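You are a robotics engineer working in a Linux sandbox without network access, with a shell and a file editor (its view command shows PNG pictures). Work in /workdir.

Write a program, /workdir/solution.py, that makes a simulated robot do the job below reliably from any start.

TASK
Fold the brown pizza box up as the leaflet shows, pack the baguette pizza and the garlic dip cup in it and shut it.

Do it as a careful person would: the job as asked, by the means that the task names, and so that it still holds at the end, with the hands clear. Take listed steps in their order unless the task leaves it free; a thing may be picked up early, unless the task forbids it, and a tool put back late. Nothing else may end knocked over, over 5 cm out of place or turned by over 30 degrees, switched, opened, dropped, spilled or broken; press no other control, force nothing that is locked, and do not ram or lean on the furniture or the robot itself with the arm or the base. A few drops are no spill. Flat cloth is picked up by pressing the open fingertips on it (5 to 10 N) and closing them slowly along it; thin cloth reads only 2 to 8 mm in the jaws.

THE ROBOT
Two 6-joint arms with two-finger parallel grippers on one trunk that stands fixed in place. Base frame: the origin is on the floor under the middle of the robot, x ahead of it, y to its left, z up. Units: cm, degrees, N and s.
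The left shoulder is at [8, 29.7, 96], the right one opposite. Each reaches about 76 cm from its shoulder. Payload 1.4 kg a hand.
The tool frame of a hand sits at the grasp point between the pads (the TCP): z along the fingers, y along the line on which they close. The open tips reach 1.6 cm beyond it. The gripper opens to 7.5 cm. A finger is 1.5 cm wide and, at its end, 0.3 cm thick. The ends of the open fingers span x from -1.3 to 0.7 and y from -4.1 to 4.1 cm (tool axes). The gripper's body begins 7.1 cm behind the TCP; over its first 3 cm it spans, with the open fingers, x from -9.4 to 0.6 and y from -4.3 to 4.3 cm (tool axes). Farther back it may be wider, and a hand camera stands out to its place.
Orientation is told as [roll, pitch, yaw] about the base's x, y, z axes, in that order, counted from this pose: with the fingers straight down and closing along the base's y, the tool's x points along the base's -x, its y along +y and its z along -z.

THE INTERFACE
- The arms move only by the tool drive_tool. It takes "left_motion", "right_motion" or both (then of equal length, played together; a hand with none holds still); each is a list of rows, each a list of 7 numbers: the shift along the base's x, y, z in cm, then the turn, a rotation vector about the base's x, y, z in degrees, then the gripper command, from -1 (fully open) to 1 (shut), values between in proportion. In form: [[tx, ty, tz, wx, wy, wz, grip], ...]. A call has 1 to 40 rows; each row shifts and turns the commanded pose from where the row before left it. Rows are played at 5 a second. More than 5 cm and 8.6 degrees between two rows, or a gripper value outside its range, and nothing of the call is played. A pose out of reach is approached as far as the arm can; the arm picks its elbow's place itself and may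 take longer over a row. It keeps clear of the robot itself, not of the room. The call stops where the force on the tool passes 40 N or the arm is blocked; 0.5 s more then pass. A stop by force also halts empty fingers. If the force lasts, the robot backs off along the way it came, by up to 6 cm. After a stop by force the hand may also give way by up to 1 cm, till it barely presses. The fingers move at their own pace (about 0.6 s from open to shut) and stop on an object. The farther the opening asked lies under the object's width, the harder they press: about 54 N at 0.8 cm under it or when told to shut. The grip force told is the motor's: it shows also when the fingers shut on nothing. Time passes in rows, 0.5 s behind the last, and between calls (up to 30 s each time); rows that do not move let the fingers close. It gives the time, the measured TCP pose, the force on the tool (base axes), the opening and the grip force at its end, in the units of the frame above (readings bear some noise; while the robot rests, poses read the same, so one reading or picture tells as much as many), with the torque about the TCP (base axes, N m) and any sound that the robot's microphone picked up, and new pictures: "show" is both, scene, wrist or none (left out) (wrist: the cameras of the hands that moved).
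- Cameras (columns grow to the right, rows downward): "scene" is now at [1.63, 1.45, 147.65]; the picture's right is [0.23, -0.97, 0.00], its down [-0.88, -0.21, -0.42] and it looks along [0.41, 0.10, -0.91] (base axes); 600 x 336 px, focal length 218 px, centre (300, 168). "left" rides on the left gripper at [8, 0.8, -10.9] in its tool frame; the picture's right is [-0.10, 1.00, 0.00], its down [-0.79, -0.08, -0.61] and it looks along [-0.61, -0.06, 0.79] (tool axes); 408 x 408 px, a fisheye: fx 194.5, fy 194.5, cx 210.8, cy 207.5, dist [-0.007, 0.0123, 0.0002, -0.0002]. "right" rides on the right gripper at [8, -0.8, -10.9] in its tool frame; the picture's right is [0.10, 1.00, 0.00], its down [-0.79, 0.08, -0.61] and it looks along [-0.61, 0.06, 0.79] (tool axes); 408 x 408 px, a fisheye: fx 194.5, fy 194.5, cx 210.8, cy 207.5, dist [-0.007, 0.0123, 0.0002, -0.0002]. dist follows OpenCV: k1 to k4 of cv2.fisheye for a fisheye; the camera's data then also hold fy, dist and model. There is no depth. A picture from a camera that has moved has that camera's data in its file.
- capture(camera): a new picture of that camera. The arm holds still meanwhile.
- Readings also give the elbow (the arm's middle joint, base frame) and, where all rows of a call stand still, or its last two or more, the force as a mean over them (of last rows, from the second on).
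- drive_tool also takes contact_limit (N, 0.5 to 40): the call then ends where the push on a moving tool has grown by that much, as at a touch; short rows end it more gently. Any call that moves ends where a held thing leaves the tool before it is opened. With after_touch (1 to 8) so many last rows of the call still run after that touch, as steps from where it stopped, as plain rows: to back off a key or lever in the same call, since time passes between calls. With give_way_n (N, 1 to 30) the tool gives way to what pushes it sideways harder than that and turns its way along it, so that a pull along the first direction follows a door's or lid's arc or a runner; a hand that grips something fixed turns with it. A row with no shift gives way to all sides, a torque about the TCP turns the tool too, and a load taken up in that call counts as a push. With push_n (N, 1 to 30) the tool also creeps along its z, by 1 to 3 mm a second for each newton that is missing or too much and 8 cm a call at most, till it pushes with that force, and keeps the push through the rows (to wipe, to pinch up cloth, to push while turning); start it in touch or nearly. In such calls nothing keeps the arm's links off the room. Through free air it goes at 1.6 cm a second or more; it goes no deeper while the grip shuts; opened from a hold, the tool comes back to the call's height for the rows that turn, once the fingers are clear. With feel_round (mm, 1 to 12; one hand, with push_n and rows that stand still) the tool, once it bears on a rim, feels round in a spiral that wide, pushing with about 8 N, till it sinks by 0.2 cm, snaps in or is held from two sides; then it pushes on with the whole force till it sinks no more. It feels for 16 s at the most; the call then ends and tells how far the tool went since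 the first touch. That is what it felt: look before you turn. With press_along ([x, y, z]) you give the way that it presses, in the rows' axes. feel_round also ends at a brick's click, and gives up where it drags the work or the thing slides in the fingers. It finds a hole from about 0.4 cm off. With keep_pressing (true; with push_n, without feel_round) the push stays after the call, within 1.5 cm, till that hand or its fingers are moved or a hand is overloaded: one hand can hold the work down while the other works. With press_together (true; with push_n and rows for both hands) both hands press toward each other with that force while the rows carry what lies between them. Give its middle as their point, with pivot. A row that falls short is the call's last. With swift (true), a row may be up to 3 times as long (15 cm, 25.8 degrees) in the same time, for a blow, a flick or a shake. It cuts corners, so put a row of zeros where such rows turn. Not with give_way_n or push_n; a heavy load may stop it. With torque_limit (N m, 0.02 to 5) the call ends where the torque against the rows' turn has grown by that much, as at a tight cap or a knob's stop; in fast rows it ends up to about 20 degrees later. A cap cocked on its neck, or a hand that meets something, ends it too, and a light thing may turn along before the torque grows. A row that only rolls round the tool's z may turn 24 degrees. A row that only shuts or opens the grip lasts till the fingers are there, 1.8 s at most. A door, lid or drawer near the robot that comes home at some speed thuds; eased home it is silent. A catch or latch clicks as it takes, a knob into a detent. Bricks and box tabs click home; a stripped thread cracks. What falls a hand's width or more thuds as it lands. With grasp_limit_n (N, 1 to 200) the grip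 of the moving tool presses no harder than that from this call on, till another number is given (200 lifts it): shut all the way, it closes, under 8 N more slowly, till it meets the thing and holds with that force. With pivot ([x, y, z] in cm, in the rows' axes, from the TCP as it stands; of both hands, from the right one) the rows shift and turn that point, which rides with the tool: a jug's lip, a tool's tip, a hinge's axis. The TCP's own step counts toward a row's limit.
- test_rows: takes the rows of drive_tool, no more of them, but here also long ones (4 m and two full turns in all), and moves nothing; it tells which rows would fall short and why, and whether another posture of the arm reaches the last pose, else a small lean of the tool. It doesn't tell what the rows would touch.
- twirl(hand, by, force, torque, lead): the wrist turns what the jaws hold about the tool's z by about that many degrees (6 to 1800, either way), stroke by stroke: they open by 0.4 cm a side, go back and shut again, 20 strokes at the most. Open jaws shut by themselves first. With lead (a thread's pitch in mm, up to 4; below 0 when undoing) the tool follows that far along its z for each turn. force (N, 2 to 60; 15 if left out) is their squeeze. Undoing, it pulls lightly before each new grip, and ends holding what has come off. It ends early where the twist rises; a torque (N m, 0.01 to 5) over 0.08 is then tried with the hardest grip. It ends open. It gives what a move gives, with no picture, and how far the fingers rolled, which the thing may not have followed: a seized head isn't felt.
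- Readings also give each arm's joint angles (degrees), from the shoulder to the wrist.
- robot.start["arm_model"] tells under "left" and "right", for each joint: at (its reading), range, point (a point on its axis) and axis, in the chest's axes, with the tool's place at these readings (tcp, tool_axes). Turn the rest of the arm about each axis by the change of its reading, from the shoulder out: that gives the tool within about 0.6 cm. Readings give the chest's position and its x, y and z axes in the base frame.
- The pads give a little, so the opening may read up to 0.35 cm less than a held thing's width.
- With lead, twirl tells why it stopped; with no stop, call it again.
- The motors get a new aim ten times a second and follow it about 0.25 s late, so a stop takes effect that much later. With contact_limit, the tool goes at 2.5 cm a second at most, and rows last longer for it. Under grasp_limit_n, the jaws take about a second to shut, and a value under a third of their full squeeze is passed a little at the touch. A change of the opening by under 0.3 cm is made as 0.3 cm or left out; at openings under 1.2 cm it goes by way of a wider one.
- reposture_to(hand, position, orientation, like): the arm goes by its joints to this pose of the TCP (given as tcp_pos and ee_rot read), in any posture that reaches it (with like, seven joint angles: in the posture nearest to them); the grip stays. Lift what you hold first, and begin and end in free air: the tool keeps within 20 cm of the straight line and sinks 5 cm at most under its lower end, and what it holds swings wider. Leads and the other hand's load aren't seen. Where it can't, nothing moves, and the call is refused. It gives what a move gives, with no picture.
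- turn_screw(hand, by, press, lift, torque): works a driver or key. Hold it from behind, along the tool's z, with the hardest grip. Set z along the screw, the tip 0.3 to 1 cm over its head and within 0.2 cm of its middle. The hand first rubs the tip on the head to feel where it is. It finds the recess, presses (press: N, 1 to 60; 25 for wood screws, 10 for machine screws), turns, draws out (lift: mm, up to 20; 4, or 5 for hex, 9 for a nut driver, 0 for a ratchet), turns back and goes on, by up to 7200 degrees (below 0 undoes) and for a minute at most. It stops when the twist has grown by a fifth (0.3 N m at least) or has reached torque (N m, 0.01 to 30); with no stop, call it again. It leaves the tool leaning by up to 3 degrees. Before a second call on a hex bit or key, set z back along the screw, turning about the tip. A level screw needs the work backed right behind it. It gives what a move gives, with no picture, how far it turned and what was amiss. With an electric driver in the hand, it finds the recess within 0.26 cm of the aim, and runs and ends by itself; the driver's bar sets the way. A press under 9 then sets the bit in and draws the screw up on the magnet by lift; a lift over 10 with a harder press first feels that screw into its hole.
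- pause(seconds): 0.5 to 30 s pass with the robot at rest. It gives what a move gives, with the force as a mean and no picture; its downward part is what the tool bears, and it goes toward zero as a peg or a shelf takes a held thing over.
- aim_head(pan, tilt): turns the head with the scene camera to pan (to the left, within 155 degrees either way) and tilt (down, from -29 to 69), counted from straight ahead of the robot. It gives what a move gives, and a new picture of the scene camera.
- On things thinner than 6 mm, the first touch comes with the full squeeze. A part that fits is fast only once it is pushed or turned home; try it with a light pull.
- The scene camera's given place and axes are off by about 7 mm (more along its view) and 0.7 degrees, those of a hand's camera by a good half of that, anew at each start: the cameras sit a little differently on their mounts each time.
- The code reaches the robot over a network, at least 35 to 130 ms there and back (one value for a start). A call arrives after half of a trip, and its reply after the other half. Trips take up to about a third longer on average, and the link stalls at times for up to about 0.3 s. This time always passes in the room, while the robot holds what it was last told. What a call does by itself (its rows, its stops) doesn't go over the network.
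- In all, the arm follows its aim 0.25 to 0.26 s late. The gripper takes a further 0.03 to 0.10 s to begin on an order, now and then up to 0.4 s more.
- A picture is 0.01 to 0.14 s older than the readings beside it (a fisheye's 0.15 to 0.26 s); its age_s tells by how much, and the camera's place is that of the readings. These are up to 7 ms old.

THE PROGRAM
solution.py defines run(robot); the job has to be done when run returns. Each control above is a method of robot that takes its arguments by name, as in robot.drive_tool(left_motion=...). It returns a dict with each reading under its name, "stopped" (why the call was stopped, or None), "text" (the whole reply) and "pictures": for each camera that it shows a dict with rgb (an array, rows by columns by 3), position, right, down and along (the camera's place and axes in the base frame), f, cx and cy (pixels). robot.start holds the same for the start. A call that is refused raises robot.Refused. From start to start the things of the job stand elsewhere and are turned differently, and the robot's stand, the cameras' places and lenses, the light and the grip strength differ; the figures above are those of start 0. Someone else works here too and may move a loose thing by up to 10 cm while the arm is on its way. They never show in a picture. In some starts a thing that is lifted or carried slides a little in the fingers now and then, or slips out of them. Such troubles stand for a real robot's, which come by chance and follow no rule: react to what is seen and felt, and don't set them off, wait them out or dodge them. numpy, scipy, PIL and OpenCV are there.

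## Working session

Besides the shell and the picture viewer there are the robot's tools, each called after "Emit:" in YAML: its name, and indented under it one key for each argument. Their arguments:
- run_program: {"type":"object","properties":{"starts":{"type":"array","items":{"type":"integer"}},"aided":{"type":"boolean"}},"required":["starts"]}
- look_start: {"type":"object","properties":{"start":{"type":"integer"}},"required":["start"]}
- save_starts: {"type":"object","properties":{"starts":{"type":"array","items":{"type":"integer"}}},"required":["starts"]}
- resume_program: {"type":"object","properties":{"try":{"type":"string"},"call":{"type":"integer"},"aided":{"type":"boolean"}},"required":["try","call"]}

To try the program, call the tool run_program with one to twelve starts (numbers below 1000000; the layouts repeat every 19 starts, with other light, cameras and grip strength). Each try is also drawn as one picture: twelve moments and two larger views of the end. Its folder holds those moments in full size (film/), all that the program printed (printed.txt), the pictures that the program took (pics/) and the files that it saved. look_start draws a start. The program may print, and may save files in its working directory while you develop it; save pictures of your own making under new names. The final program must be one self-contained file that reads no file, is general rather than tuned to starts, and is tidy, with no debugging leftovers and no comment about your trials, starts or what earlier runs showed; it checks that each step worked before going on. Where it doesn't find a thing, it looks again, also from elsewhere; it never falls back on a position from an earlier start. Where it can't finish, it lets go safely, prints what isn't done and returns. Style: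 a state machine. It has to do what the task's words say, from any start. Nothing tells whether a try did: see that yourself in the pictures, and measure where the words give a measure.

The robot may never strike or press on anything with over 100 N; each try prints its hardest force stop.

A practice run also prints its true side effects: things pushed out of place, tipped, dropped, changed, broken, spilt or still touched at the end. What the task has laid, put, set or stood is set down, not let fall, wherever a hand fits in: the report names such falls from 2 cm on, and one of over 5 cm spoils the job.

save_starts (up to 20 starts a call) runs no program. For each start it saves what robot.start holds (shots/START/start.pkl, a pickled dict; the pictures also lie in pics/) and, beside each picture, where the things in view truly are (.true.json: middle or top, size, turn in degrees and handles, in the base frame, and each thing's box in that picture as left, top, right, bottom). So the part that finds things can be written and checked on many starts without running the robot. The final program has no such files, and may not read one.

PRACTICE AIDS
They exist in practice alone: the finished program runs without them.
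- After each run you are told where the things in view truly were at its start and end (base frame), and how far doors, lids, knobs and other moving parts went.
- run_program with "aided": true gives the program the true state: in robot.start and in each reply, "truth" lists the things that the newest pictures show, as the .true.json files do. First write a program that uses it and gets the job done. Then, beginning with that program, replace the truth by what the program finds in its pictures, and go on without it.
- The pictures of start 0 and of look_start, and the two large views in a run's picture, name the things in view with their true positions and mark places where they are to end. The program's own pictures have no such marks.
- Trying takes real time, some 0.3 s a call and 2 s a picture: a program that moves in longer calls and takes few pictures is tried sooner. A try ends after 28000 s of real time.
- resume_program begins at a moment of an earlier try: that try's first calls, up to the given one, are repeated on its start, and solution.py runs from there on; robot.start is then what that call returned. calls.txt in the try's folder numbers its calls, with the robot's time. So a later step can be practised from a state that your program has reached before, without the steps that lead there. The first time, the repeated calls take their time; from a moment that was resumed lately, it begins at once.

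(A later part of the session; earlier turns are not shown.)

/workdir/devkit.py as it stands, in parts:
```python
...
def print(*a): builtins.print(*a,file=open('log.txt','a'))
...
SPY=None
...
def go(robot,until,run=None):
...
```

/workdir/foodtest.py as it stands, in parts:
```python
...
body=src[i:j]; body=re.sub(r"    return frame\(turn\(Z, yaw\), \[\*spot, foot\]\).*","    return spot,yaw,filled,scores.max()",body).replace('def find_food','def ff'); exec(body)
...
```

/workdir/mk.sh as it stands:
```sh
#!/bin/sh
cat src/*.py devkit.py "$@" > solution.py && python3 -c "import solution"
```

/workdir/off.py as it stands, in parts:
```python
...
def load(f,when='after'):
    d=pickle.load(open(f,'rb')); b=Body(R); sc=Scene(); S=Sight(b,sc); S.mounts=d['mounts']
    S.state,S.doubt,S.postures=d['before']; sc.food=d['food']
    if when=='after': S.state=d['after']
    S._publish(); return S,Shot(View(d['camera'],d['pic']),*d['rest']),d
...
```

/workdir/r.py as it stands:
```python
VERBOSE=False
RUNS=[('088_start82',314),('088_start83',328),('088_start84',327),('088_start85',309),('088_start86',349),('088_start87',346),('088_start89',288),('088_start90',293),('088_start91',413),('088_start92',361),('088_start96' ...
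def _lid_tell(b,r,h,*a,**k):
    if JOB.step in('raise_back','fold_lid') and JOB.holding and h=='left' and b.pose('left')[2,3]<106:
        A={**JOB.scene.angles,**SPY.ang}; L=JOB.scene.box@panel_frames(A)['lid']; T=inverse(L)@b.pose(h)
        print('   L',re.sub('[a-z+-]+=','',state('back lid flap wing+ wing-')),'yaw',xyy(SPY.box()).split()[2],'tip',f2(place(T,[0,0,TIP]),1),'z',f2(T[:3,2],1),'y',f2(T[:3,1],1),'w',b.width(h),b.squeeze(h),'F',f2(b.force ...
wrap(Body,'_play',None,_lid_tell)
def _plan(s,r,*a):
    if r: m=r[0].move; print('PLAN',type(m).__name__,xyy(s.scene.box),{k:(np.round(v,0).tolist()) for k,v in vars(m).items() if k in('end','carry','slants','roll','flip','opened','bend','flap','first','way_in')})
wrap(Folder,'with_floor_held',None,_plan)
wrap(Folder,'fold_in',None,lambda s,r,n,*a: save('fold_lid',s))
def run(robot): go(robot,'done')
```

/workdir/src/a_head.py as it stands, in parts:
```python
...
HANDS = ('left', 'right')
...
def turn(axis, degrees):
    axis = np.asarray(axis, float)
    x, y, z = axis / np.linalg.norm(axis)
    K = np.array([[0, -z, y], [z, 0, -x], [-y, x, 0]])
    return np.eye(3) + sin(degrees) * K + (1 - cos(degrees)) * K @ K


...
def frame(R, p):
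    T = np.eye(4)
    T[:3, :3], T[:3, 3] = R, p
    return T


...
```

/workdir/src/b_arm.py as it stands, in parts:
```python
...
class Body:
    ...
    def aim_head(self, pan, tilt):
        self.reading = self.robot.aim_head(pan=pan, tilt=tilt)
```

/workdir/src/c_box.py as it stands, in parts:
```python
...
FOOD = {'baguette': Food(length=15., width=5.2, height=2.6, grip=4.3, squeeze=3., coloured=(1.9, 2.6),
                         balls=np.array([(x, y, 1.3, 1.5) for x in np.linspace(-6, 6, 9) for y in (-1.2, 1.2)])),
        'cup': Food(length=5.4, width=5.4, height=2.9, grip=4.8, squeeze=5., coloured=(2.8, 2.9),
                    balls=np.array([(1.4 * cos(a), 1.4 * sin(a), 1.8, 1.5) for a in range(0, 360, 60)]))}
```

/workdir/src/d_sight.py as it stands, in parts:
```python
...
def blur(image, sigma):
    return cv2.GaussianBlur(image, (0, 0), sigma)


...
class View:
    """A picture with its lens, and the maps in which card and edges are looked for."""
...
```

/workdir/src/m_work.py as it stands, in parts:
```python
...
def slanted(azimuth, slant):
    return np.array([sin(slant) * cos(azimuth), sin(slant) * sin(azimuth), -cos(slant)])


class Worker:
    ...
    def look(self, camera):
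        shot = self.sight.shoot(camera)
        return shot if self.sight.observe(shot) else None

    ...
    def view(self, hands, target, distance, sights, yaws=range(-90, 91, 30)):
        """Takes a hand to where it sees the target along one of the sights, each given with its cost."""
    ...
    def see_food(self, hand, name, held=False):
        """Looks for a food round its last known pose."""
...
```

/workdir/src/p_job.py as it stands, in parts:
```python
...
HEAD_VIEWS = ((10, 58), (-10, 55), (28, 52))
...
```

Emit:
save_starts:
  starts: [1020,1021,1022,1023,1024,1025,1026,1027,1028,1029,1030,1031,1032,1033,1034,1035,1036,1037,1038,1039]

```text
shots/1020: start.pkl, pics/000_scene.true.json, pics/000_right.true.json, pics/000_left.true.json
shots/1021: start.pkl, pics/000_scene.true.json, pics/000_right.true.json, pics/000_left.true.json
shots/1022: start.pkl, pics/000_scene.true.json, pics/000_right.true.json, pics/000_left.true.json
shots/1023: start.pkl, pics/000_scene.true.json, pics/000_right.true.json, pics/000_left.true.json
shots/1024: start.pkl, pics/000_scene.true.json, pics/000_right.true.json, pics/000_left.true.json
shots/1025: start.pkl, pics/000_scene.true.json, pics/000_right.true.json, pics/000_left.true.json
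shots/1026: start.pkl, pics/000_scene.true.json, pics/000_right.true.json, pics/000_left.true.json
shots/1027: start.pkl, pics/000_scene.true.json, pics/000_right.true.json, pics/000_left.true.json
shots/1028: start.pkl, pics/000_scene.true.json, pics/000_right.true.json, pics/000_left.true.json
shots/1029: start.pkl, pics/000_scene.true.json, pics/000_right.true.json, pics/000_left.true.json
shots/1030: start.pkl, pics/000_scene.true.json, pics/000_right.true.json, pics/000_left.true.json
shots/1031: start.pkl, pics/000_scene.true.json, pics/000_right.true.json, pics/000_left.true.json
shots/1032: start.pkl, pics/000_scene.true.json, pics/000_right.true.json, pics/000_left.true.json
shots/1033: start.pkl, pics/000_scene.true.json, pics/000_right.true.json, pics/000_left.true.json
shots/1034: start.pkl, pics/000_scene.true.json, pics/000_right.true.json, pics/000_left.true.json
shots/1035: start.pkl, pics/000_scene.true.json, pics/000_right.true.json, pics/000_left.true.json
shots/1036: start.pkl, pics/000_scene.true.json, pics/000_right.true.json, pics/000_left.true.json
shots/1037: start.pkl, pics/000_scene.true.json, pics/000_right.true.json, pics/000_left.true.json
shots/1038: start.pkl, pics/000_scene.true.json, pics/000_right.true.json, pics/000_left.true.json
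shots/1039: start.pkl, pics/000_scene.true.json, pics/000_right.true.json, pics/000_left.true.json
```

Emit:
save_starts:
  starts: [1040,1041,1042,1043,1044,1045,1046,1047,1048,1049,1050,1051,1052,1053,1054,1055,1056,1057,1058,1059]

```text
shots/1040: start.pkl, pics/000_scene.true.json, pics/000_right.true.json, pics/000_left.true.json
shots/1041: start.pkl, pics/000_scene.true.json, pics/000_right.true.json, pics/000_left.true.json
shots/1042: start.pkl, pics/000_scene.true.json, pics/000_right.true.json, pics/000_left.true.json
shots/1043: start.pkl, pics/000_scene.true.json, pics/000_right.true.json, pics/000_left.true.json
shots/1044: start.pkl, pics/000_scene.true.json, pics/000_right.true.json, pics/000_left.true.json
shots/1045: start.pkl, pics/000_scene.true.json, pics/000_right.true.json, pics/000_left.true.json
shots/1046: start.pkl, pics/000_scene.true.json, pics/000_right.true.json, pics/000_left.true.json
shots/1047: start.pkl, pics/000_scene.true.json, pics/000_right.true.json, pics/000_left.true.json
shots/1048: start.pkl, pics/000_scene.true.json, pics/000_right.true.json, pics/000_left.true.json
shots/1049: start.pkl, pics/000_scene.true.json, pics/000_right.true.json, pics/000_left.true.json
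shots/1050: start.pkl, pics/000_scene.true.json, pics/000_right.true.json, pics/000_left.true.json
shots/1051: start.pkl, pics/000_scene.true.json, pics/000_right.true.json, pics/000_left.true.json
shots/1052: start.pkl, pics/000_scene.true.json, pics/000_right.true.json, pics/000_left.true.json
shots/1053: start.pkl, pics/000_scene.true.json, pics/000_right.true.json, pics/000_left.true.json
shots/1054: start.pkl, pics/000_scene.true.json, pics/000_right.true.json, pics/000_left.true.json
shots/1055: start.pkl, pics/000_scene.true.json, pics/000_right.true.json, pics/000_left.true.json
shots/1056: start.pkl, pics/000_scene.true.json, pics/000_right.true.json, pics/000_left.true.json
shots/1057: start.pkl, pics/000_scene.true.json, pics/000_right.true.json, pics/000_left.true.json
shots/1058: start.pkl, pics/000_scene.true.json, pics/000_right.true.json, pics/000_left.true.json
shots/1059: start.pkl, pics/000_scene.true.json, pics/000_right.true.json, pics/000_left.true.json
```

Emit:
save_starts:
  starts: [1060,1061,1062,1063,1064,1065,1066,1067,1068,1069,1070,1071,1072,1073,1074,1075,1076,1077,1078,1079]

```text
shots/1060: start.pkl, pics/000_scene.true.json, pics/000_right.true.json, pics/000_left.true.json
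shots/1061: start.pkl, pics/000_scene.true.json, pics/000_right.true.json, pics/000_left.true.json
shots/1062: start.pkl, pics/000_scene.true.json, pics/000_right.true.json, pics/000_left.true.json
shots/1063: start.pkl, pics/000_scene.true.json, pics/000_right.true.json, pics/000_left.true.json
shots/1064: start.pkl, pics/000_scene.true.json, pics/000_right.true.json, pics/000_left.true.json
shots/1065: start.pkl, pics/000_scene.true.json, pics/000_right.true.json, pics/000_left.true.json
shots/1066: start.pkl, pics/000_scene.true.json, pics/000_right.true.json, pics/000_left.true.json
shots/1067: start.pkl, pics/000_scene.true.json, pics/000_right.true.json, pics/000_left.true.json
shots/1068: start.pkl, pics/000_scene.true.json, pics/000_right.true.json, pics/000_left.true.json
shots/1069: start.pkl, pics/000_scene.true.json, pics/000_right.true.json, pics/000_left.true.json
shots/1070: start.pkl, pics/000_scene.true.json, pics/000_right.true.json, pics/000_left.true.json
shots/1071: start.pkl, pics/000_scene.true.json, pics/000_right.true.json, pics/000_left.true.json
shots/1072: start.pkl, pics/000_scene.true.json, pics/000_right.true.json, pics/000_left.true.json
shots/1073: start.pkl, pics/000_scene.true.json, pics/000_right.true.json, pics/000_left.true.json
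shots/1074: start.pkl, pics/000_scene.true.json, pics/000_right.true.json, pics/000_left.true.json
shots/1075: start.pkl, pics/000_scene.true.json, pics/000_right.true.json, pics/000_left.true.json
shots/1076: start.pkl, pics/000_scene.true.json, pics/000_right.true.json, pics/000_left.true.json
shots/1077: start.pkl, pics/000_scene.true.json, pics/000_right.true.json, pics/000_left.true.json
shots/1078: start.pkl, pics/000_scene.true.json, pics/000_right.true.json, pics/000_left.true.json
shots/1079: start.pkl, pics/000_scene.true.json, pics/000_right.true.json, pics/000_left.true.json
```

Emit:
save_starts:
  starts: [1080,1081,1082,1083,1084,1085,1086,1087,1088,1089,1090,1091,1092,1093,1094,1095,1096,1097,1098,1099]

```text
shots/1080: start.pkl, pics/000_scene.true.json, pics/000_right.true.json, pics/000_left.true.json
shots/1081: start.pkl, pics/000_scene.true.json, pics/000_right.true.json, pics/000_left.true.json
shots/1082: start.pkl, pics/000_scene.true.json, pics/000_right.true.json, pics/000_left.true.json
shots/1083: start.pkl, pics/000_scene.true.json, pics/000_right.true.json, pics/000_left.true.json
shots/1084: start.pkl, pics/000_scene.true.json, pics/000_right.true.json, pics/000_left.true.json
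shots/1085: start.pkl, pics/000_scene.true.json, pics/000_right.true.json, pics/000_left.true.json
shots/1086: start.pkl, pics/000_scene.true.json, pics/000_right.true.json, pics/000_left.true.json
shots/1087: start.pkl, pics/000_scene.true.json, pics/000_right.true.json, pics/000_left.true.json
shots/1088: start.pkl, pics/000_scene.true.json, pics/000_right.true.json, pics/000_left.true.json
shots/1089: start.pkl, pics/000_scene.true.json, pics/000_right.true.json, pics/000_left.true.json
shots/1090: start.pkl, pics/000_scene.true.json, pics/000_right.true.json, pics/000_left.true.json
shots/1091: start.pkl, pics/000_scene.true.json, pics/000_right.true.json, pics/000_left.true.json
shots/1092: start.pkl, pics/000_scene.true.json, pics/000_right.true.json, pics/000_left.true.json
shots/1093: start.pkl, pics/000_scene.true.json, pics/000_right.true.json, pics/000_left.true.json
shots/1094: start.pkl, pics/000_scene.true.json, pics/000_right.true.json, pics/000_left.true.json
shots/1095: start.pkl, pics/000_scene.true.json, pics/000_right.true.json, pics/000_left.true.json
shots/1096: start.pkl, pics/000_scene.true.json, pics/000_right.true.json, pics/000_left.true.json
shots/1097: start.pkl, pics/000_scene.true.json, pics/000_right.true.json, pics/000_left.true.json
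shots/1098: start.pkl, pics/000_scene.true.json, pics/000_right.true.json, pics/000_left.true.json
shots/1099: start.pkl, pics/000_scene.true.json, pics/000_right.true.json, pics/000_left.true.json
```

Emit:
save_starts:
  starts: [1100,1101,1102,1103,1104,1105,1106,1107,1108,1109,1110,1111,1112,1113,1114,1115,1116,1117,1118,1119]

```text
shots/1100: start.pkl, pics/000_scene.true.json, pics/000_right.true.json, pics/000_left.true.json
shots/1101: start.pkl, pics/000_scene.true.json, pics/000_right.true.json, pics/000_left.true.json
shots/1102: start.pkl, pics/000_scene.true.json, pics/000_right.true.json, pics/000_left.true.json
shots/1103: start.pkl, pics/000_scene.true.json, pics/000_right.true.json, pics/000_left.true.json
shots/1104: start.pkl, pics/000_scene.true.json, pics/000_right.true.json, pics/000_left.true.json
shots/1105: start.pkl, pics/000_scene.true.json, pics/000_right.true.json, pics/000_left.true.json
shots/1106: start.pkl, pics/000_scene.true.json, pics/000_right.true.json, pics/000_left.true.json
shots/1107: start.pkl, pics/000_scene.true.json, pics/000_right.true.json, pics/000_left.true.json
shots/1108: start.pkl, pics/000_scene.true.json, pics/000_right.true.json, pics/000_left.true.json
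shots/1109: start.pkl, pics/000_scene.true.json, pics/000_right.true.json, pics/000_left.true.json
shots/1110: start.pkl, pics/000_scene.true.json, pics/000_right.true.json, pics/000_left.true.json
shots/1111: start.pkl, pics/000_scene.true.json, pics/000_right.true.json, pics/000_left.true.json
shots/1112: start.pkl, pics/000_scene.true.json, pics/000_right.true.json, pics/000_left.true.json
shots/1113: start.pkl, pics/000_scene.true.json, pics/000_right.true.json, pics/000_left.true.json
shots/1114: start.pkl, pics/000_scene.true.json, pics/000_right.true.json, pics/000_left.true.json
shots/1115: start.pkl, pics/000_scene.true.json, pics/000_right.true.json, pics/000_left.true.json
shots/1116: start.pkl, pics/000_scene.true.json, pics/000_right.true.json, pics/000_left.true.json
shots/1117: start.pkl, pics/000_scene.true.json, pics/000_right.true.json, pics/000_left.true.json
shots/1118: start.pkl, pics/000_scene.true.json, pics/000_right.true.json, pics/000_left.true.json
shots/1119: start.pkl, pics/000_scene.true.json, pics/000_right.true.json, pics/000_left.true.json
```

Emit:
save_starts:
  starts: [1120,1121,1122,1123,1124,1125,1126,1127,1128,1129,1130,1131,1132,1133,1134,1135,1136,1137,1138,1139]

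```text
shots/1120: start.pkl, pics/000_scene.true.json, pics/000_right.true.json, pics/000_left.true.json
shots/1121: start.pkl, pics/000_scene.true.json, pics/000_right.true.json, pics/000_left.true.json
shots/1122: start.pkl, pics/000_scene.true.json, pics/000_right.true.json, pics/000_left.true.json
shots/1123: start.pkl, pics/000_scene.true.json, pics/000_right.true.json, pics/000_left.true.json
shots/1124: start.pkl, pics/000_scene.true.json, pics/000_right.true.json, pics/000_left.true.json
shots/1125: start.pkl, pics/000_scene.true.json, pics/000_right.true.json, pics/000_left.true.json
shots/1126: start.pkl, pics/000_scene.true.json, pics/000_right.true.json, pics/000_left.true.json
shots/1127: start.pkl, pics/000_scene.true.json, pics/000_right.true.json, pics/000_left.true.json
shots/1128: start.pkl, pics/000_scene.true.json, pics/000_right.true.json, pics/000_left.true.json
shots/1129: start.pkl, pics/000_scene.true.json, pics/000_right.true.json, pics/000_left.true.json
shots/1130: start.pkl, pics/000_scene.true.json, pics/000_right.true.json, pics/000_left.true.json
shots/1131: start.pkl, pics/000_scene.true.json, pics/000_right.true.json, pics/000_left.true.json
shots/1132: start.pkl, pics/000_scene.true.json, pics/000_right.true.json, pics/000_left.true.json
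shots/1133: start.pkl, pics/000_scene.true.json, pics/000_right.true.json, pics/000_left.true.json
shots/1134: start.pkl, pics/000_scene.true.json, pics/000_right.true.json, pics/000_left.true.json
shots/1135: start.pkl, pics/000_scene.true.json, pics/000_right.true.json, pics/000_left.true.json
shots/1136: start.pkl, pics/000_scene.true.json, pics/000_right.true.json, pics/000_left.true.json
shots/1137: start.pkl, pics/000_scene.true.json, pics/000_right.true.json, pics/000_left.true.json
shots/1138: start.pkl, pics/000_scene.true.json, pics/000_right.true.json, pics/000_left.true.json
shots/1139: start.pkl, pics/000_scene.true.json, pics/000_right.true.json, pics/000_left.true.json
```

```bash
cd /workdir && cat > expo.py <<'EOF'
exec(open('off.py').read())
rows=[]
for f in glob.glob('shots/*/start.pkl'):
    k=int(f.split('/')[1]); st=pickle.load(open(f,'rb'))
    for c,p in st['pictures'].items():
        im=np.float32(p['rgb']); v=View(c,p); m=v.inside
        b=im[m]; top=b[b.mean(1)>np.percentile(b.mean(1),70)]
        g=im.mean(2); noise=np.median(abs(g-cv2.medianBlur(g,3))[m&(g>np.percentile(g[m],50))&(g<245)]); sharp=np.percentile(abs(cv2.Laplacian(blur(g,.5),-1))[m],99.5)/np.percentile(abs(cv2.Laplacian(blur(g,2),-1))[m],99.5)
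        rows.append((k,c,np.percentile(b.mean(1),85),(b.max(1)>252).mean(),np.log(top[:,0].mean()/top[:,2].mean()),noise,sharp))
for c in ('scene','left','right'):
    r=[x for x in rows if x[1]==c]; print(c,len(r))
    for i,n in ((2,'p85'),(3,'clip'),(4,'r/b'),(5,'noise'),(6,'sharp')):
        s=sorted(r,key=lambda x:x[i]); print('  ',n,'low',[(x[0],round(float(x[i]),2)) for x in s[:4]],'med',round(float(s[len(s)//2][i]),2),'high',[(x[0],round(float(x[i]),2)) for x in s[-7:]])
EOF
python3 expo.py
```

```text
scene 199
   p85 low [(1128, 140.0), (36, 161.0), (4, 161.67), (1124, 163.33)] med 197.0 high [(1027, 227.67), (1063, 229.33), (1053, 229.67), (1001, 237.33), (1099, 238.0), (1057, 243.33), (25, 243.67)]
   clip low [(1128, 0.0), (39, 0.0), (1061, 0.0), (26, 0.0)] med 0.01 high [(1099, 0.05), (1089, 0.05), (28, 0.05), (1003, 0.08), (1019, 0.09), (1057, 0.1), (25, 0.13)]
   r/b low [(38, -0.11), (1020, -0.11), (26, -0.1), (1066, -0.09)] med 0.03 high [(1101, 0.12), (28, 0.13), (1029, 0.13), (10, 0.14), (49, 0.15), (58, 0.18), (15, 0.18)]
   noise low [(1009, 0.33), (54, 0.33), (39, 0.33), (8, 0.33)] med 0.67 high [(1134, 1.0), (1014, 1.0), (23, 1.33), (1070, 1.33), (1055, 1.33), (1114, 1.33), (28, 1.33)]
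   sharp low [(22, 7.23), (1038, 7.27), (1103, 7.37), (1109, 7.38)] med 11.12 high [(33, 17.29), (5, 17.55), (1013, 17.88), (1121, 17.94), (1009, 18.16), (1032, 18.26), (1080, 19.96)]
left 199
   p85 low [(1083, 145.33), (3, 152.33), (1107, 154.67), (1016, 154.67)] med 196.67 high [(1099, 241.33), (1007, 248.0), (1108, 248.33), (15, 248.33), (1106, 251.67), (19, 253.0), (24, 254.67)]
   clip low [(3, 0.0), (1009, 0.0), (1073, 0.0), (1046, 0.0)] med 0.0 high [(1099, 0.18), (15, 0.18), (1007, 0.19), (19, 0.19), (1108, 0.21), (1106, 0.39), (24, 0.42)]
   r/b low [(1082, -0.1), (1050, -0.09), (1005, -0.09), (1080, -0.08)] med 0.04 high [(1130, 0.15), (1121, 0.17), (1065, 0.17), (1083, 0.17), (1110, 0.19), (9, 0.19), (1063, 0.26)]
   noise low [(1039, 0.33), (1009, 0.33), (1046, 0.33), (1085, 0.33)] med 0.67 high [(1011, 1.0), (18, 1.0), (1007, 1.0), (1137, 1.0), (12, 1.0), (16, 1.0), (1042, 1.0)]
   sharp low [(1055, 3.1), (8, 3.12), (1071, 3.26), (1136, 3.27)] med 5.71 high [(1107, 9.85), (1015, 9.87), (14, 10.22), (1111, 10.3), (54, 10.4), (1032, 10.51), (1126, 10.56)]
right 199
   p85 low [(38, 130.67), (15, 141.67), (54, 151.67), (36, 156.0)] med 188.67 high [(1134, 227.33), (1133, 228.33), (34, 229.67), (1077, 234.33), (1089, 242.33), (1070, 254.67), (1059, 255.0)]
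   clip low [(3, 0.0), (1039, 0.0), (1009, 0.0), (1040, 0.0)] med 0.01 high [(1031, 0.06), (1032, 0.09), (1077, 0.12), (1005, 0.15), (1089, 0.16), (1070, 0.39), (1059, 0.42)]
   r/b low [(1126, -0.45), (1005, -0.35), (1023, -0.17), (8, -0.15)] med 0.03 high [(1124, 0.13), (54, 0.13), (1083, 0.13), (1068, 0.15), (13, 0.15), (10, 0.15), (1049, 0.21)]
   noise low [(23, 0.0), (1109, 0.0), (1062, 0.0), (1102, 0.0)] med 0.33 high [(1023, 1.0), (18, 1.0), (1084, 1.0), (4, 1.0), (1066, 1.0), (1036, 1.0), (34, 1.0)]
   sharp low [(1001, 3.12), (30, 3.22), (1045, 3.27), (1108, 3.41)] med 6.32 high [(1006, 10.83), (1095, 10.84), (1074, 11.03), (1041, 11.38), (4, 11.79), (1066, 11.8), (1087, 11.9)]
```

```bash
cd /workdir && cat > x1.py <<'EOF'
def run(robot):
    global VERBOSE
    VERBOSE=True
    job=go(robot,'make_room')
    print('FOOD',list(job.scene.food),'edges',job.scene.front_edge,job.scene.right_edge)
    for pan,tilt in HEAD_VIEWS[1:]+((10,69),(10,40)):
        job.body.aim_head(pan,tilt); job.look('scene')
    for n,N in (('baguette','baguette pizza'),('cup','garlic dip cup')):
        t=SPY.T[N]; p=frame(turn(Z,t['yaw']*(n!='cup')),[*t['centre'][:2],job.scene.table])
        job.scene.food[n]=p
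    for n in FOOD:
        for h in HANDS:
            try:
                sights=[(-Z,0)]+[(slanted(a,s),s/80) for a in range(-90,91,45) for s in (20,40)]
                if job.view([h],job.scene.food[n][:3,3],25,sights): job.see_food(h,n)
            except Setback as e: print(e)
EOF
./mk.sh r.py x1.py
```

```text
(no output)
```

Emit:
run_program:
  starts: [1057,25,1099,1001,1019,147,1106,1108,1059,1070,1089,1128]
  aided: true

```text
start 1057: the program ran to its end; ended at 92 s after 40 calls; force stops 0; side effects: none; picture: runs/111_start1057/film.png
truly, at the start (base frame, cm): brown pizza box middle [48.6, 17.3, 74.1], turned -16.0 degrees; baguette pizza middle [46.9, -7.4, 75.3], turned -160.0 degrees; brown pizza box inside top [48.7, 17.5, 74.3], turned -16.0 degrees; garlic dip cup middle [65.4, 2.3, 75.4], turned 54.0 degrees; brown pizza box left side middle [37.8, 20.4, 74.1], turned to 0.0 degrees (shut 90.0, open 0.0); brown pizza box left back ear middle [41.0, 31.6, 74.1], turned to 0.0 degrees (shut 90.0, open 0.0); brown pizza box left front ear middle [34.6, 8.9, 74.1], turned to -0.0 degrees (shut 90.0, open 0.0); brown pizza box back wall middle [51.8, 28.6, 74.1], turned to -0.0 degrees (shut 90.0, open 0.0); brown pizza box front wall middle [45.4, 6.0, 74.1], turned to -0.0 degrees (shut 90.0, open 0.0); brown pizza box left lid wing middle [45.1, 42.5, 74.1], turned to 0.0 degrees (shut 90.0, open 0.0); brown pizza box wall top middle [44.7, 3.6, 74.1], turned to 0.0 degrees (shut 90.0, open 0.0); brown pizza box inner wall middle [44.1, 1.3, 74.1], turned to 0.0 degrees (shut 90.0, open 0.0); brown pizza box lid middle [54.9, 39.4, 74.1], turned to 0.0 degrees (shut 90.0, open 0.0); brown pizza box right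 side middle [59.4, 14.3, 74.1], turned to 0.0 degrees (shut 90.0, open 0.0); brown pizza box right back ear middle [62.6, 25.5, 74.1], turned to 0.0 degrees (shut 90.0, open 0.0); brown pizza box right front ear middle [56.1, 2.8, 74.1], turned to -0.0 degrees (shut 90.0, open 0.0)
truly, at the end (base frame, cm): brown pizza box middle [48.6, 17.3, 74.1], turned -16.0 degrees; baguette pizza middle [46.9, -7.4, 75.3], turned -160.0 degrees; brown pizza box inside top [48.7, 17.5, 74.3], turned -16.0 degrees; garlic dip cup middle [65.4, 2.3, 75.4], turned 54.0 degrees; brown pizza box right side middle [59.4, 14.3, 74.1], turned to 0.0 degrees (shut 90.0, open 0.0); brown pizza box right front ear middle [56.1, 2.8, 74.1], turned to -0.0 degrees (shut 90.0, open 0.0); brown pizza box right back ear middle [62.6, 25.5, 74.1], turned to 0.0 degrees (shut 90.0, open 0.0); brown pizza box inner wall middle [44.1, 1.3, 74.1], turned to 0.0 degrees (shut 90.0, open 0.0); brown pizza box wall top middle [44.7, 3.6, 74.1], turned to 0.0 degrees (shut 90.0, open 0.0); brown pizza box front wall middle [45.4, 6.0, 74.1], turned to -0.0 degrees (shut 90.0, open 0.0); brown pizza box back wall middle [51.8, 28.6, 74.1], turned to -0.0 degrees (shut 90.0, open 0.0); leaflet middle [86.6, 14.0, 87.3], turned -99.0 degrees; brown pizza box right lid wing middle [64.8, 36.9, 74.1], turned to 0.0 degrees (shut 90.0, open 0.0); brown pizza box left side middle [37.8, 20.4, 74.1], turned to 0.0 degrees (shut 90.0, open 0.0); brown pizza box left front ear middle [34.6, 8.9, 74.1], turned to -0.0 degrees (shut 90.0, open 0.0); brown pizza box lid middle [54.9, 39.4, 74.1], turned to 0.0 degrees (shut 90.0, open 0.0)
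truly, parts that move: brown pizza box left side turns from 90 (shut) to 0 (open) degrees: 0 at the start, 0 to 0 on the way, 0 at the end; brown pizza box left back ear turns from 90 (shut) to 0 (open) degrees: 0 at the start, 0 to 0 on the way, 0 at the end; brown pizza box left front ear turns from 90 (shut) to 0 (open) degrees: -0 at the start, -0 to -0 on the way, -0 at the end; brown pizza box back wall turns from 90 (shut) to 0 (open) degrees: -0 at the start, -0 to -0 on the way, -0 at the end; brown pizza box front wall turns from 90 (shut) to 0 (open) degrees: -0 at the start, -0 to -0 on the way, -0 at the end; brown pizza box left lid wing turns from 90 (shut) to 0 (open) degrees: 0 at the start, 0 to 0 on the way, 0 at the end; brown pizza box wall top turns from 90 (shut) to 0 (open) degrees: 0 at the start, 0 to 0 on the way, 0 at the end; brown pizza box inner wall turns from 90 (shut) to 0 (open) degrees: 0 at the start, 0 to 0 on the way, 0 at the end

start 25: the program ran to its end; ended at 107 s after 42 calls; force stops 0; side effects: none; picture: runs/111_start25/film.png
truly, at the start (base frame, cm): brown pizza box middle [42.2, 22.4, 74.1], turned 25.0 degrees; baguette pizza middle [37.0, -10.4, 75.3], turned 50.0 degrees; brown pizza box inside top [42.1, 22.6, 74.3], turned 25.0 degrees; garlic dip cup middle [60.4, -10.5, 75.4], turned -176.0 degrees; brown pizza box left side middle [32.0, 17.7, 74.1], turned to 0.0 degrees (shut 90.0, open 0.0); brown pizza box left back ear middle [27.1, 28.3, 74.1], turned to 0.0 degrees (shut 90.0, open 0.0); brown pizza box back wall middle [37.2, 33.0, 74.1], turned to -0.0 degrees (shut 90.0, open 0.0); brown pizza box left front ear middle [37.0, 6.9, 74.1], turned to 0.0 degrees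 (shut 90.0, open 0.0); brown pizza box front wall middle [47.1, 11.7, 74.1], turned to -0.0 degrees (shut 90.0, open 0.0); brown pizza box left lid wing middle [23.1, 39.2, 74.1], turned to 0.0 degrees (shut 90.0, open 0.0); brown pizza box wall top middle [48.1, 9.5, 74.1], turned to 0.0 degrees (shut 90.0, open 0.0); brown pizza box right side middle [52.3, 27.1, 74.1], turned to 0.0 degrees (shut 90.0, open 0.0); brown pizza box lid middle [32.6, 43.2, 74.1], turned to 0.0 degrees (shut 90.0, open 0.0); brown pizza box right back ear middle [47.4, 37.7, 74.1], turned to 0.0 degrees (shut 90.0, open 0.0); brown pizza box inner wall middle [49.1, 7.3, 74.1], turned to 0.0 degrees (shut 90.0, open 0.0); brown pizza box right front ear middle [57.3, 16.3, 74.1], turned to -0.0 degrees (shut 90.0, open 0.0)
truly, at the end (base frame, cm): brown pizza box middle [42.2, 22.4, 74.1], turned 25.0 degrees; baguette pizza middle [37.0, -10.4, 75.3], turned 50.0 degrees; brown pizza box inside top [42.1, 22.6, 74.3], turned 25.0 degrees; garlic dip cup middle [60.4, -10.5, 75.4], turned -176.0 degrees; brown pizza box inner wall middle [49.1, 7.3, 74.1], turned to 0.0 degrees (shut 90.0, open 0.0); brown pizza box lid flap middle [28.0, 53.0, 74.1], turned to 0.0 degrees (shut 90.0, open 0.0); brown pizza box wall top middle [48.1, 9.5, 74.1], turned to 0.0 degrees (shut 90.0, open 0.0); brown pizza box left lid wing middle [23.1, 39.2, 74.1], turned to 0.0 degrees (shut 90.0, open 0.0); brown pizza box lid middle [32.6, 43.2, 74.1], turned to 0.0 degrees (shut 90.0, open 0.0); brown pizza box front wall middle [47.1, 11.7, 74.1], turned to -0.0 degrees (shut 90.0, open 0.0); brown pizza box left front ear middle [37.0, 6.9, 74.1], turned to 0.0 degrees (shut 90.0, open 0.0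); brown pizza box right front ear middle [57.3, 16.3, 74.1], turned to -0.0 degrees (shut 90.0, open 0.0); brown pizza box right lid wing middle [41.8, 47.8, 74.1], turned to 0.0 degrees (shut 90.0, open 0.0); brown pizza box left back ear middle [27.1, 28.3, 74.1], turned to 0.0 degrees (shut 90.0, open 0.0); brown pizza box back wall middle [37.2, 33.0, 74.1], turned to -0.0 degrees (shut 90.0, open 0.0); leaflet middle [72.7, 18.2, 87.3], turned -78.0 degrees
truly, parts that move: brown pizza box left side turns from 90 (shut) to 0 (open) degrees: 0 at the start, 0 to 0 on the way, 0 at the end; brown pizza box left back ear turns from 90 (shut) to 0 (open) degrees: 0 at the start, 0 to 0 on the way, 0 at the end; brown pizza box back wall turns from 90 (shut) to 0 (open) degrees: -0 at the start, -0 to -0 on the way, -0 at the end; brown pizza box left front ear turns from 90 (shut) to 0 (open) degrees: 0 at the start, 0 to 0 on the way, 0 at the end; brown pizza box front wall turns from 90 (shut) to 0 (open) degrees: -0 at the start, -0 to -0 on the way, -0 at the end; brown pizza box left lid wing turns from 90 (shut) to 0 (open) degrees: 0 at the start, 0 to 0 on the way, 0 at the end; brown pizza box wall top turns from 90 (shut) to 0 (open) degrees: 0 at the start, 0 to 0 on the way, 0 at the end; brown pizza box right side turns from 90 (shut) to 0 (open) degrees: 0 at the start, 0 to 0 on the way, 0 at the end

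start 1099: the program ran to its end; ended at 87 s after 40 calls; force stops 0; side effects: none; picture: runs/111_start1099/film.png
truly, at the start (base frame, cm): brown pizza box middle [45.1, 22.1, 74.1], turned 18.0 degrees; baguette pizza middle [49.3, -10.5, 75.3], turned 20.0 degrees; brown pizza box inside top [45.1, 22.2, 74.3], turned 18.0 degrees; garlic dip cup middle [52.3, -1.1, 75.4], turned 179.0 degrees; brown pizza box left back ear middle [30.9, 29.7, 74.1], turned to 0.0 degrees (shut 90.0, open 0.0); brown pizza box left side middle [34.5, 18.6, 74.1], turned to 0.0 degrees (shut 90.0, open 0.0); brown pizza box back wall middle [41.5, 33.2, 74.1], turned to -0.0 degrees (shut 90.0, open 0.0); brown pizza box left lid wing middle [28.2, 41.0, 74.1], turned to 0.0 degrees (shut 90.0, open 0.0); brown pizza box lid middle [38.0, 43.9, 74.1], turned to 0.0 degrees (shut 90.0, open 0.0); brown pizza box left front ear middle [38.2, 7.2, 74.1], turned to -0.0 degrees (shut 90.0, open 0.0); brown pizza box right back ear middle [52.2, 36.6, 74.1], turned to 0.0 degrees (shut 90.0, open 0.0); brown pizza box front wall middle [48.8, 10.9, 74.1], turned to -0.0 degrees (shut 90.0, open 0.0); brown pizza box right side middle [55.8, 25.5, 74.1], turned to 0.0 degrees (shut 90.0, open 0.0); brown pizza box right lid wing middle [47.7, 47.3, 74.1], turned to 0.0 degrees (shut 90.0, open 0.0); brown pizza box lid flap middle [34.7, 54.1, 74.1], turned to 0.0 degrees (shut 90.0, open 0.0); brown pizza box wall top middle [49.5, 8.5, 74.1], turned to 0.0 degrees (shut 90.0, open 0.0)
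truly, at the end (base frame, cm): brown pizza box middle [45.1, 22.1, 74.1], turned 18.0 degrees; baguette pizza middle [49.3, -10.5, 75.3], turned 20.0 degrees; brown pizza box inside top [45.1, 22.2, 74.3], turned 18.0 degrees; garlic dip cup middle [52.3, -1.1, 75.4], turned 179.0 degrees; brown pizza box inner wall middle [50.3, 6.2, 74.1], turned to 0.0 degrees (shut 90.0, open 0.0); brown pizza box wall top middle [49.5, 8.5, 74.1], turned to 0.0 degrees (shut 90.0, open 0.0); brown pizza box front wall middle [48.8, 10.9, 74.1], turned to -0.0 degrees (shut 90.0, open 0.0); brown pizza box right front ear middle [59.5, 14.2, 74.1], turned to -0.0 degrees (shut 90.0, open 0.0); brown pizza box left front ear middle [38.2, 7.2, 74.1], turned to -0.0 degrees (shut 90.0, open 0.0); brown pizza box right side middle [55.8, 25.5, 74.1], turned to 0.0 degrees (shut 90.0, open 0.0); brown pizza box left side middle [34.5, 18.6, 74.1], turned to 0.0 degrees (shut 90.0, open 0.0); leaflet middle [74.9, 25.2, 87.3], turned -96.0 degrees; brown pizza box back wall middle [41.5, 33.2, 74.1], turned to -0.0 degrees (shut 90.0, open 0.0); brown pizza box right back ear middle [52.2, 36.6, 74.1], turned to 0.0 degrees (shut 90.0, open 0.0); brown pizza box left back ear middle [30.9, 29.7, 74.1], turned to 0.0 degrees (shut 90.0, open 0.0); brown pizza box lid middle [38.0, 43.9, 74.1], turned to 0.0 degrees (shut 90.0, open 0.0)
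truly, parts that move: brown pizza box left back ear turns from 90 (shut) to 0 (open) degrees: 0 at the start, 0 to 0 on the way, 0 at the end; brown pizza box left side turns from 90 (shut) to 0 (open) degrees: 0 at the start, 0 to 0 on the way, 0 at the end; brown pizza box back wall turns from 90 (shut) to 0 (open) degrees: -0 at the start, -0 to -0 on the way, -0 at the end; brown pizza box left lid wing turns from 90 (shut) to 0 (open) degrees: 0 at the start, 0 to 0 on the way, 0 at the end; brown pizza box lid turns from 90 (shut) to 0 (open) degrees: 0 at the start, 0 to 0 on the way, 0 at the end; brown pizza box left front ear turns from 90 (shut) to 0 (open) degrees: -0 at the start, -0 to -0 on the way, -0 at the end; brown pizza box right back ear turns from 90 (shut) to 0 (open) degrees: 0 at the start, 0 to 0 on the way, 0 at the end; brown pizza box front wall turns from 90 (shut) to 0 (open) degrees: -0 at the start, -0 to -0 on the way, -0 at the end

start 1001: the program ran to its end; ended at 93 s after 40 calls; force stops 0; side effects: none; picture: runs/111_start1001/film.png
truly, at the start (base frame, cm): brown pizza box middle [43.5, 12.5, 74.1], turned 3.0 degrees; baguette pizza middle [39.5, -15.5, 75.3], turned 109.0 degrees; brown pizza box inside top [43.5, 12.6, 74.3], turned 3.0 degrees; garlic dip cup middle [62.0, -10.5, 75.4], turned 31.0 degrees; brown pizza box left back ear middle [31.7, 23.5, 74.1], turned to 0.0 degrees (shut 90.0, open 0.0); brown pizza box left side middle [32.3, 11.9, 74.1], turned to 0.0 degrees (shut 90.0, open 0.0); brown pizza box back wall middle [42.9, 24.2, 74.1], turned to -0.0 degrees (shut 90.0, open 0.0); brown pizza box left front ear middle [32.9, 0.0, 74.1], turned to -0.0 degrees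 (shut 90.0, open 0.0); brown pizza box inner wall middle [44.4, -4.2, 74.1], turned to 0.0 degrees (shut 90.0, open 0.0); brown pizza box wall top middle [44.2, -1.7, 74.1], turned to 0.0 degrees (shut 90.0, open 0.0); brown pizza box left lid wing middle [32.1, 35.1, 74.1], turned to 0.0 degrees (shut 90.0, open 0.0); brown pizza box front wall middle [44.1, 0.7, 74.1], turned to -0.0 degrees (shut 90.0, open 0.0); brown pizza box lid middle [42.3, 35.4, 74.1], turned to 0.0 degrees (shut 90.0, open 0.0); brown pizza box right back ear middle [54.1, 24.7, 74.1], turned to 0.0 degrees (shut 90.0, open 0.0); brown pizza box right side middle [54.7, 13.0, 74.1], turned to 0.0 degrees (shut 90.0, open 0.0); brown pizza box right lid wing middle [52.6, 36.2, 74.1], turned to 0.0 degrees (shut 90.0, open 0.0)
truly, at the end (base frame, cm): brown pizza box middle [43.5, 12.5, 74.1], turned 3.0 degrees; baguette pizza middle [39.5, -15.5, 75.3], turned 109.0 degrees; brown pizza box inside top [43.5, 12.6, 74.3], turned 3.0 degrees; garlic dip cup middle [62.0, -10.5, 75.4], turned 31.0 degrees; brown pizza box right front ear middle [55.3, 1.1, 74.1], turned to -0.0 degrees (shut 90.0, open 0.0); brown pizza box right side middle [54.7, 13.0, 74.1], turned to 0.0 degrees (shut 90.0, open 0.0); brown pizza box wall top middle [44.2, -1.7, 74.1], turned to 0.0 degrees (shut 90.0, open 0.0); brown pizza box front wall middle [44.1, 0.7, 74.1], turned to -0.0 degrees (shut 90.0, open 0.0); brown pizza box inner wall middle [44.4, -4.2, 74.1], turned to 0.0 degrees (shut 90.0, open 0.0); brown pizza box right back ear middle [54.1, 24.7, 74.1], turned to 0.0 degrees (shut 90.0, open 0.0); brown pizza box left front ear middle [32.9, 0.0, 74.1], turned to -0.0 degrees (shut 90.0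, open 0.0); brown pizza box back wall middle [42.9, 24.2, 74.1], turned to -0.0 degrees (shut 90.0, open 0.0); brown pizza box left side middle [32.3, 11.9, 74.1], turned to 0.0 degrees (shut 90.0, open 0.0); leaflet middle [82.6, 26.5, 87.3], turned -90.0 degrees; brown pizza box left back ear middle [31.7, 23.5, 74.1], turned to 0.0 degrees (shut 90.0, open 0.0); brown pizza box right lid wing middle [52.6, 36.2, 74.1], turned to 0.0 degrees (shut 90.0, open 0.0)
truly, parts that move: brown pizza box left back ear turns from 90 (shut) to 0 (open) degrees: 0 at the start, 0 to 0 on the way, 0 at the end; brown pizza box left side turns from 90 (shut) to 0 (open) degrees: 0 at the start, 0 to 0 on the way, 0 at the end; brown pizza box back wall turns from 90 (shut) to 0 (open) degrees: -0 at the start, -0 to -0 on the way, -0 at the end; brown pizza box left front ear turns from 90 (shut) to 0 (open) degrees: -0 at the start, -0 to -0 on the way, -0 at the end; brown pizza box inner wall turns from 90 (shut) to 0 (open) degrees: 0 at the start, 0 to 0 on the way, 0 at the end; brown pizza box wall top turns from 90 (shut) to 0 (open) degrees: 0 at the start, 0 to 0 on the way, 0 at the end; brown pizza box left lid wing turns from 90 (shut) to 0 (open) degrees: 0 at the start, 0 to 0 on the way, 0 at the end; brown pizza box front wall turns from 90 (shut) to 0 (open) degrees: -0 at the start, -0 to -0 on the way, -0 at the end

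start 1019: the program ran to its end; ended at 91 s after 40 calls; force stops 0; side effects: none; picture: runs/111_start1019/film.png
truly, at the start (base frame, cm): brown pizza box middle [48.6, 17.3, 74.1], turned -16.0 degrees; baguette pizza middle [46.9, -7.4, 75.3], turned -160.0 degrees; brown pizza box inside top [48.7, 17.5, 74.3], turned -16.0 degrees; garlic dip cup middle [65.4, 2.3, 75.4], turned 54.0 degrees; brown pizza box left side middle [37.8, 20.4, 74.1], turned to 0.0 degrees (shut 90.0, open 0.0); brown pizza box left back ear middle [41.0, 31.6, 74.1], turned to 0.0 degrees (shut 90.0, open 0.0); brown pizza box back wall middle [51.8, 28.6, 74.1], turned to -0.0 degrees (shut 90.0, open 0.0); brown pizza box left front ear middle [34.6, 8.9, 74.1], turned to -0.0 degrees (shut 90.0, open 0.0); brown pizza box left lid wing middle [45.1, 42.5, 74.1], turned to 0.0 degrees (shut 90.0, open 0.0); brown pizza box front wall middle [45.4, 6.0, 74.1], turned to -0.0 degrees (shut 90.0, open 0.0); brown pizza box wall top middle [44.7, 3.6, 74.1], turned to 0.0 degrees (shut 90.0, open 0.0); brown pizza box lid middle [54.9, 39.4, 74.1], turned to 0.0 degrees (shut 90.0, open 0.0); brown pizza box inner wall middle [44.1, 1.3, 74.1], turned to 0.0 degrees (shut 90.0, open 0.0); brown pizza box right side middle [59.4, 14.3, 74.1], turned to 0.0 degrees (shut 90.0, open 0.0); brown pizza box right back ear middle [62.6, 25.5, 74.1], turned to 0.0 degrees (shut 90.0, open 0.0); brown pizza box right front ear middle [56.1, 2.8, 74.1], turned to -0.0 degrees (shut 90.0, open 0.0)
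truly, at the end (base frame, cm): brown pizza box middle [48.6, 17.3, 74.1], turned -16.0 degrees; baguette pizza middle [46.9, -7.4, 75.3], turned -160.0 degrees; brown pizza box inside top [48.7, 17.5, 74.3], turned -16.0 degrees; garlic dip cup middle [65.4, 2.3, 75.4], turned 54.0 degrees; brown pizza box right side middle [59.4, 14.3, 74.1], turned to 0.0 degrees (shut 90.0, open 0.0); brown pizza box right front ear middle [56.1, 2.8, 74.1], turned to -0.0 degrees (shut 90.0, open 0.0); brown pizza box right back ear middle [62.6, 25.5, 74.1], turned to 0.0 degrees (shut 90.0, open 0.0); brown pizza box inner wall middle [44.1, 1.3, 74.1], turned to 0.0 degrees (shut 90.0, open 0.0); brown pizza box wall top middle [44.7, 3.6, 74.1], turned to 0.0 degrees (shut 90.0, open 0.0); brown pizza box front wall middle [45.4, 6.0, 74.1], turned to -0.0 degrees (shut 90.0, open 0.0); brown pizza box back wall middle [51.8, 28.6, 74.1], turned to -0.0 degrees (shut 90.0, open 0.0); leaflet middle [86.6, 14.0, 87.3], turned -99.0 degrees; brown pizza box right lid wing middle [64.8, 36.9, 74.1], turned to 0.0 degrees (shut 90.0, open 0.0); brown pizza box left side middle [37.8, 20.4, 74.1], turned to 0.0 degrees (shut 90.0, open 0.0); brown pizza box left front ear middle [34.6, 8.9, 74.1], turned to -0.0 degrees (shut 90.0, open 0.0); brown pizza box lid middle [54.9, 39.4, 74.1], turned to 0.0 degrees (shut 90.0, open 0.0)
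truly, parts that move: brown pizza box left side turns from 90 (shut) to 0 (open) degrees: 0 at the start, 0 to 0 on the way, 0 at the end; brown pizza box left back ear turns from 90 (shut) to 0 (open) degrees: 0 at the start, 0 to 0 on the way, 0 at the end; brown pizza box back wall turns from 90 (shut) to 0 (open) degrees: -0 at the start, -0 to -0 on the way, -0 at the end; brown pizza box left front ear turns from 90 (shut) to 0 (open) degrees: -0 at the start, -0 to -0 on the way, -0 at the end; brown pizza box left lid wing turns from 90 (shut) to 0 (open) degrees: 0 at the start, 0 to 0 on the way, 0 at the end; brown pizza box front wall turns from 90 (shut) to 0 (open) degrees: -0 at the start, -0 to -0 on the way, -0 at the end; brown pizza box wall top turns from 90 (shut) to 0 (open) degrees: 0 at the start, 0 to 0 on the way, 0 at the end; brown pizza box lid turns from 90 (shut) to 0 (open) degrees: 0 at the start, 0 to 0 on the way, 0 at the end

start 147: the program ran to its end; ended at 94 s after 40 calls; force stops 0; side effects: none; picture: runs/111_start147/film.png
truly, at the start (base frame, cm): brown pizza box middle [42.3, 7.5, 74.1], turned 5.0 degrees; baguette pizza middle [42.9, -18.7, 75.3], turned 151.0 degrees; brown pizza box inside top [42.3, 7.6, 74.3], turned 5.0 degrees; garlic dip cup middle [59.8, -13.9, 75.4], turned -13.0 degrees; brown pizza box left side middle [31.2, 6.5, 74.1], turned to 0.0 degrees (shut 90.0, open 0.0); brown pizza box left back ear middle [30.2, 18.1, 74.1], turned to 0.0 degrees (shut 90.0, open 0.0); brown pizza box back wall middle [41.3, 19.2, 74.1], turned to -0.0 degrees (shut 90.0, open 0.0); brown pizza box left front ear middle [32.2, -5.4, 74.1], turned to -0.0 degrees (shut 90.0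, open 0.0); brown pizza box inner wall middle [43.8, -9.1, 74.1], turned to 0.0 degrees (shut 90.0, open 0.0); brown pizza box left lid wing middle [30.1, 29.7, 74.1], turned to 0.0 degrees (shut 90.0, open 0.0); brown pizza box wall top middle [43.6, -6.7, 74.1], turned to 0.0 degrees (shut 90.0, open 0.0); brown pizza box front wall middle [43.4, -4.2, 74.1], turned to -0.0 degrees (shut 90.0, open 0.0); brown pizza box lid middle [40.4, 30.3, 74.1], turned to 0.0 degrees (shut 90.0, open 0.0); brown pizza box right side middle [53.5, 8.4, 74.1], turned to 0.0 degrees (shut 90.0, open 0.0); brown pizza box right back ear middle [52.5, 20.1, 74.1], turned to 0.0 degrees (shut 90.0, open 0.0); brown pizza box right lid wing middle [50.6, 31.5, 74.1], turned to 0.0 degrees (shut 90.0, open 0.0)
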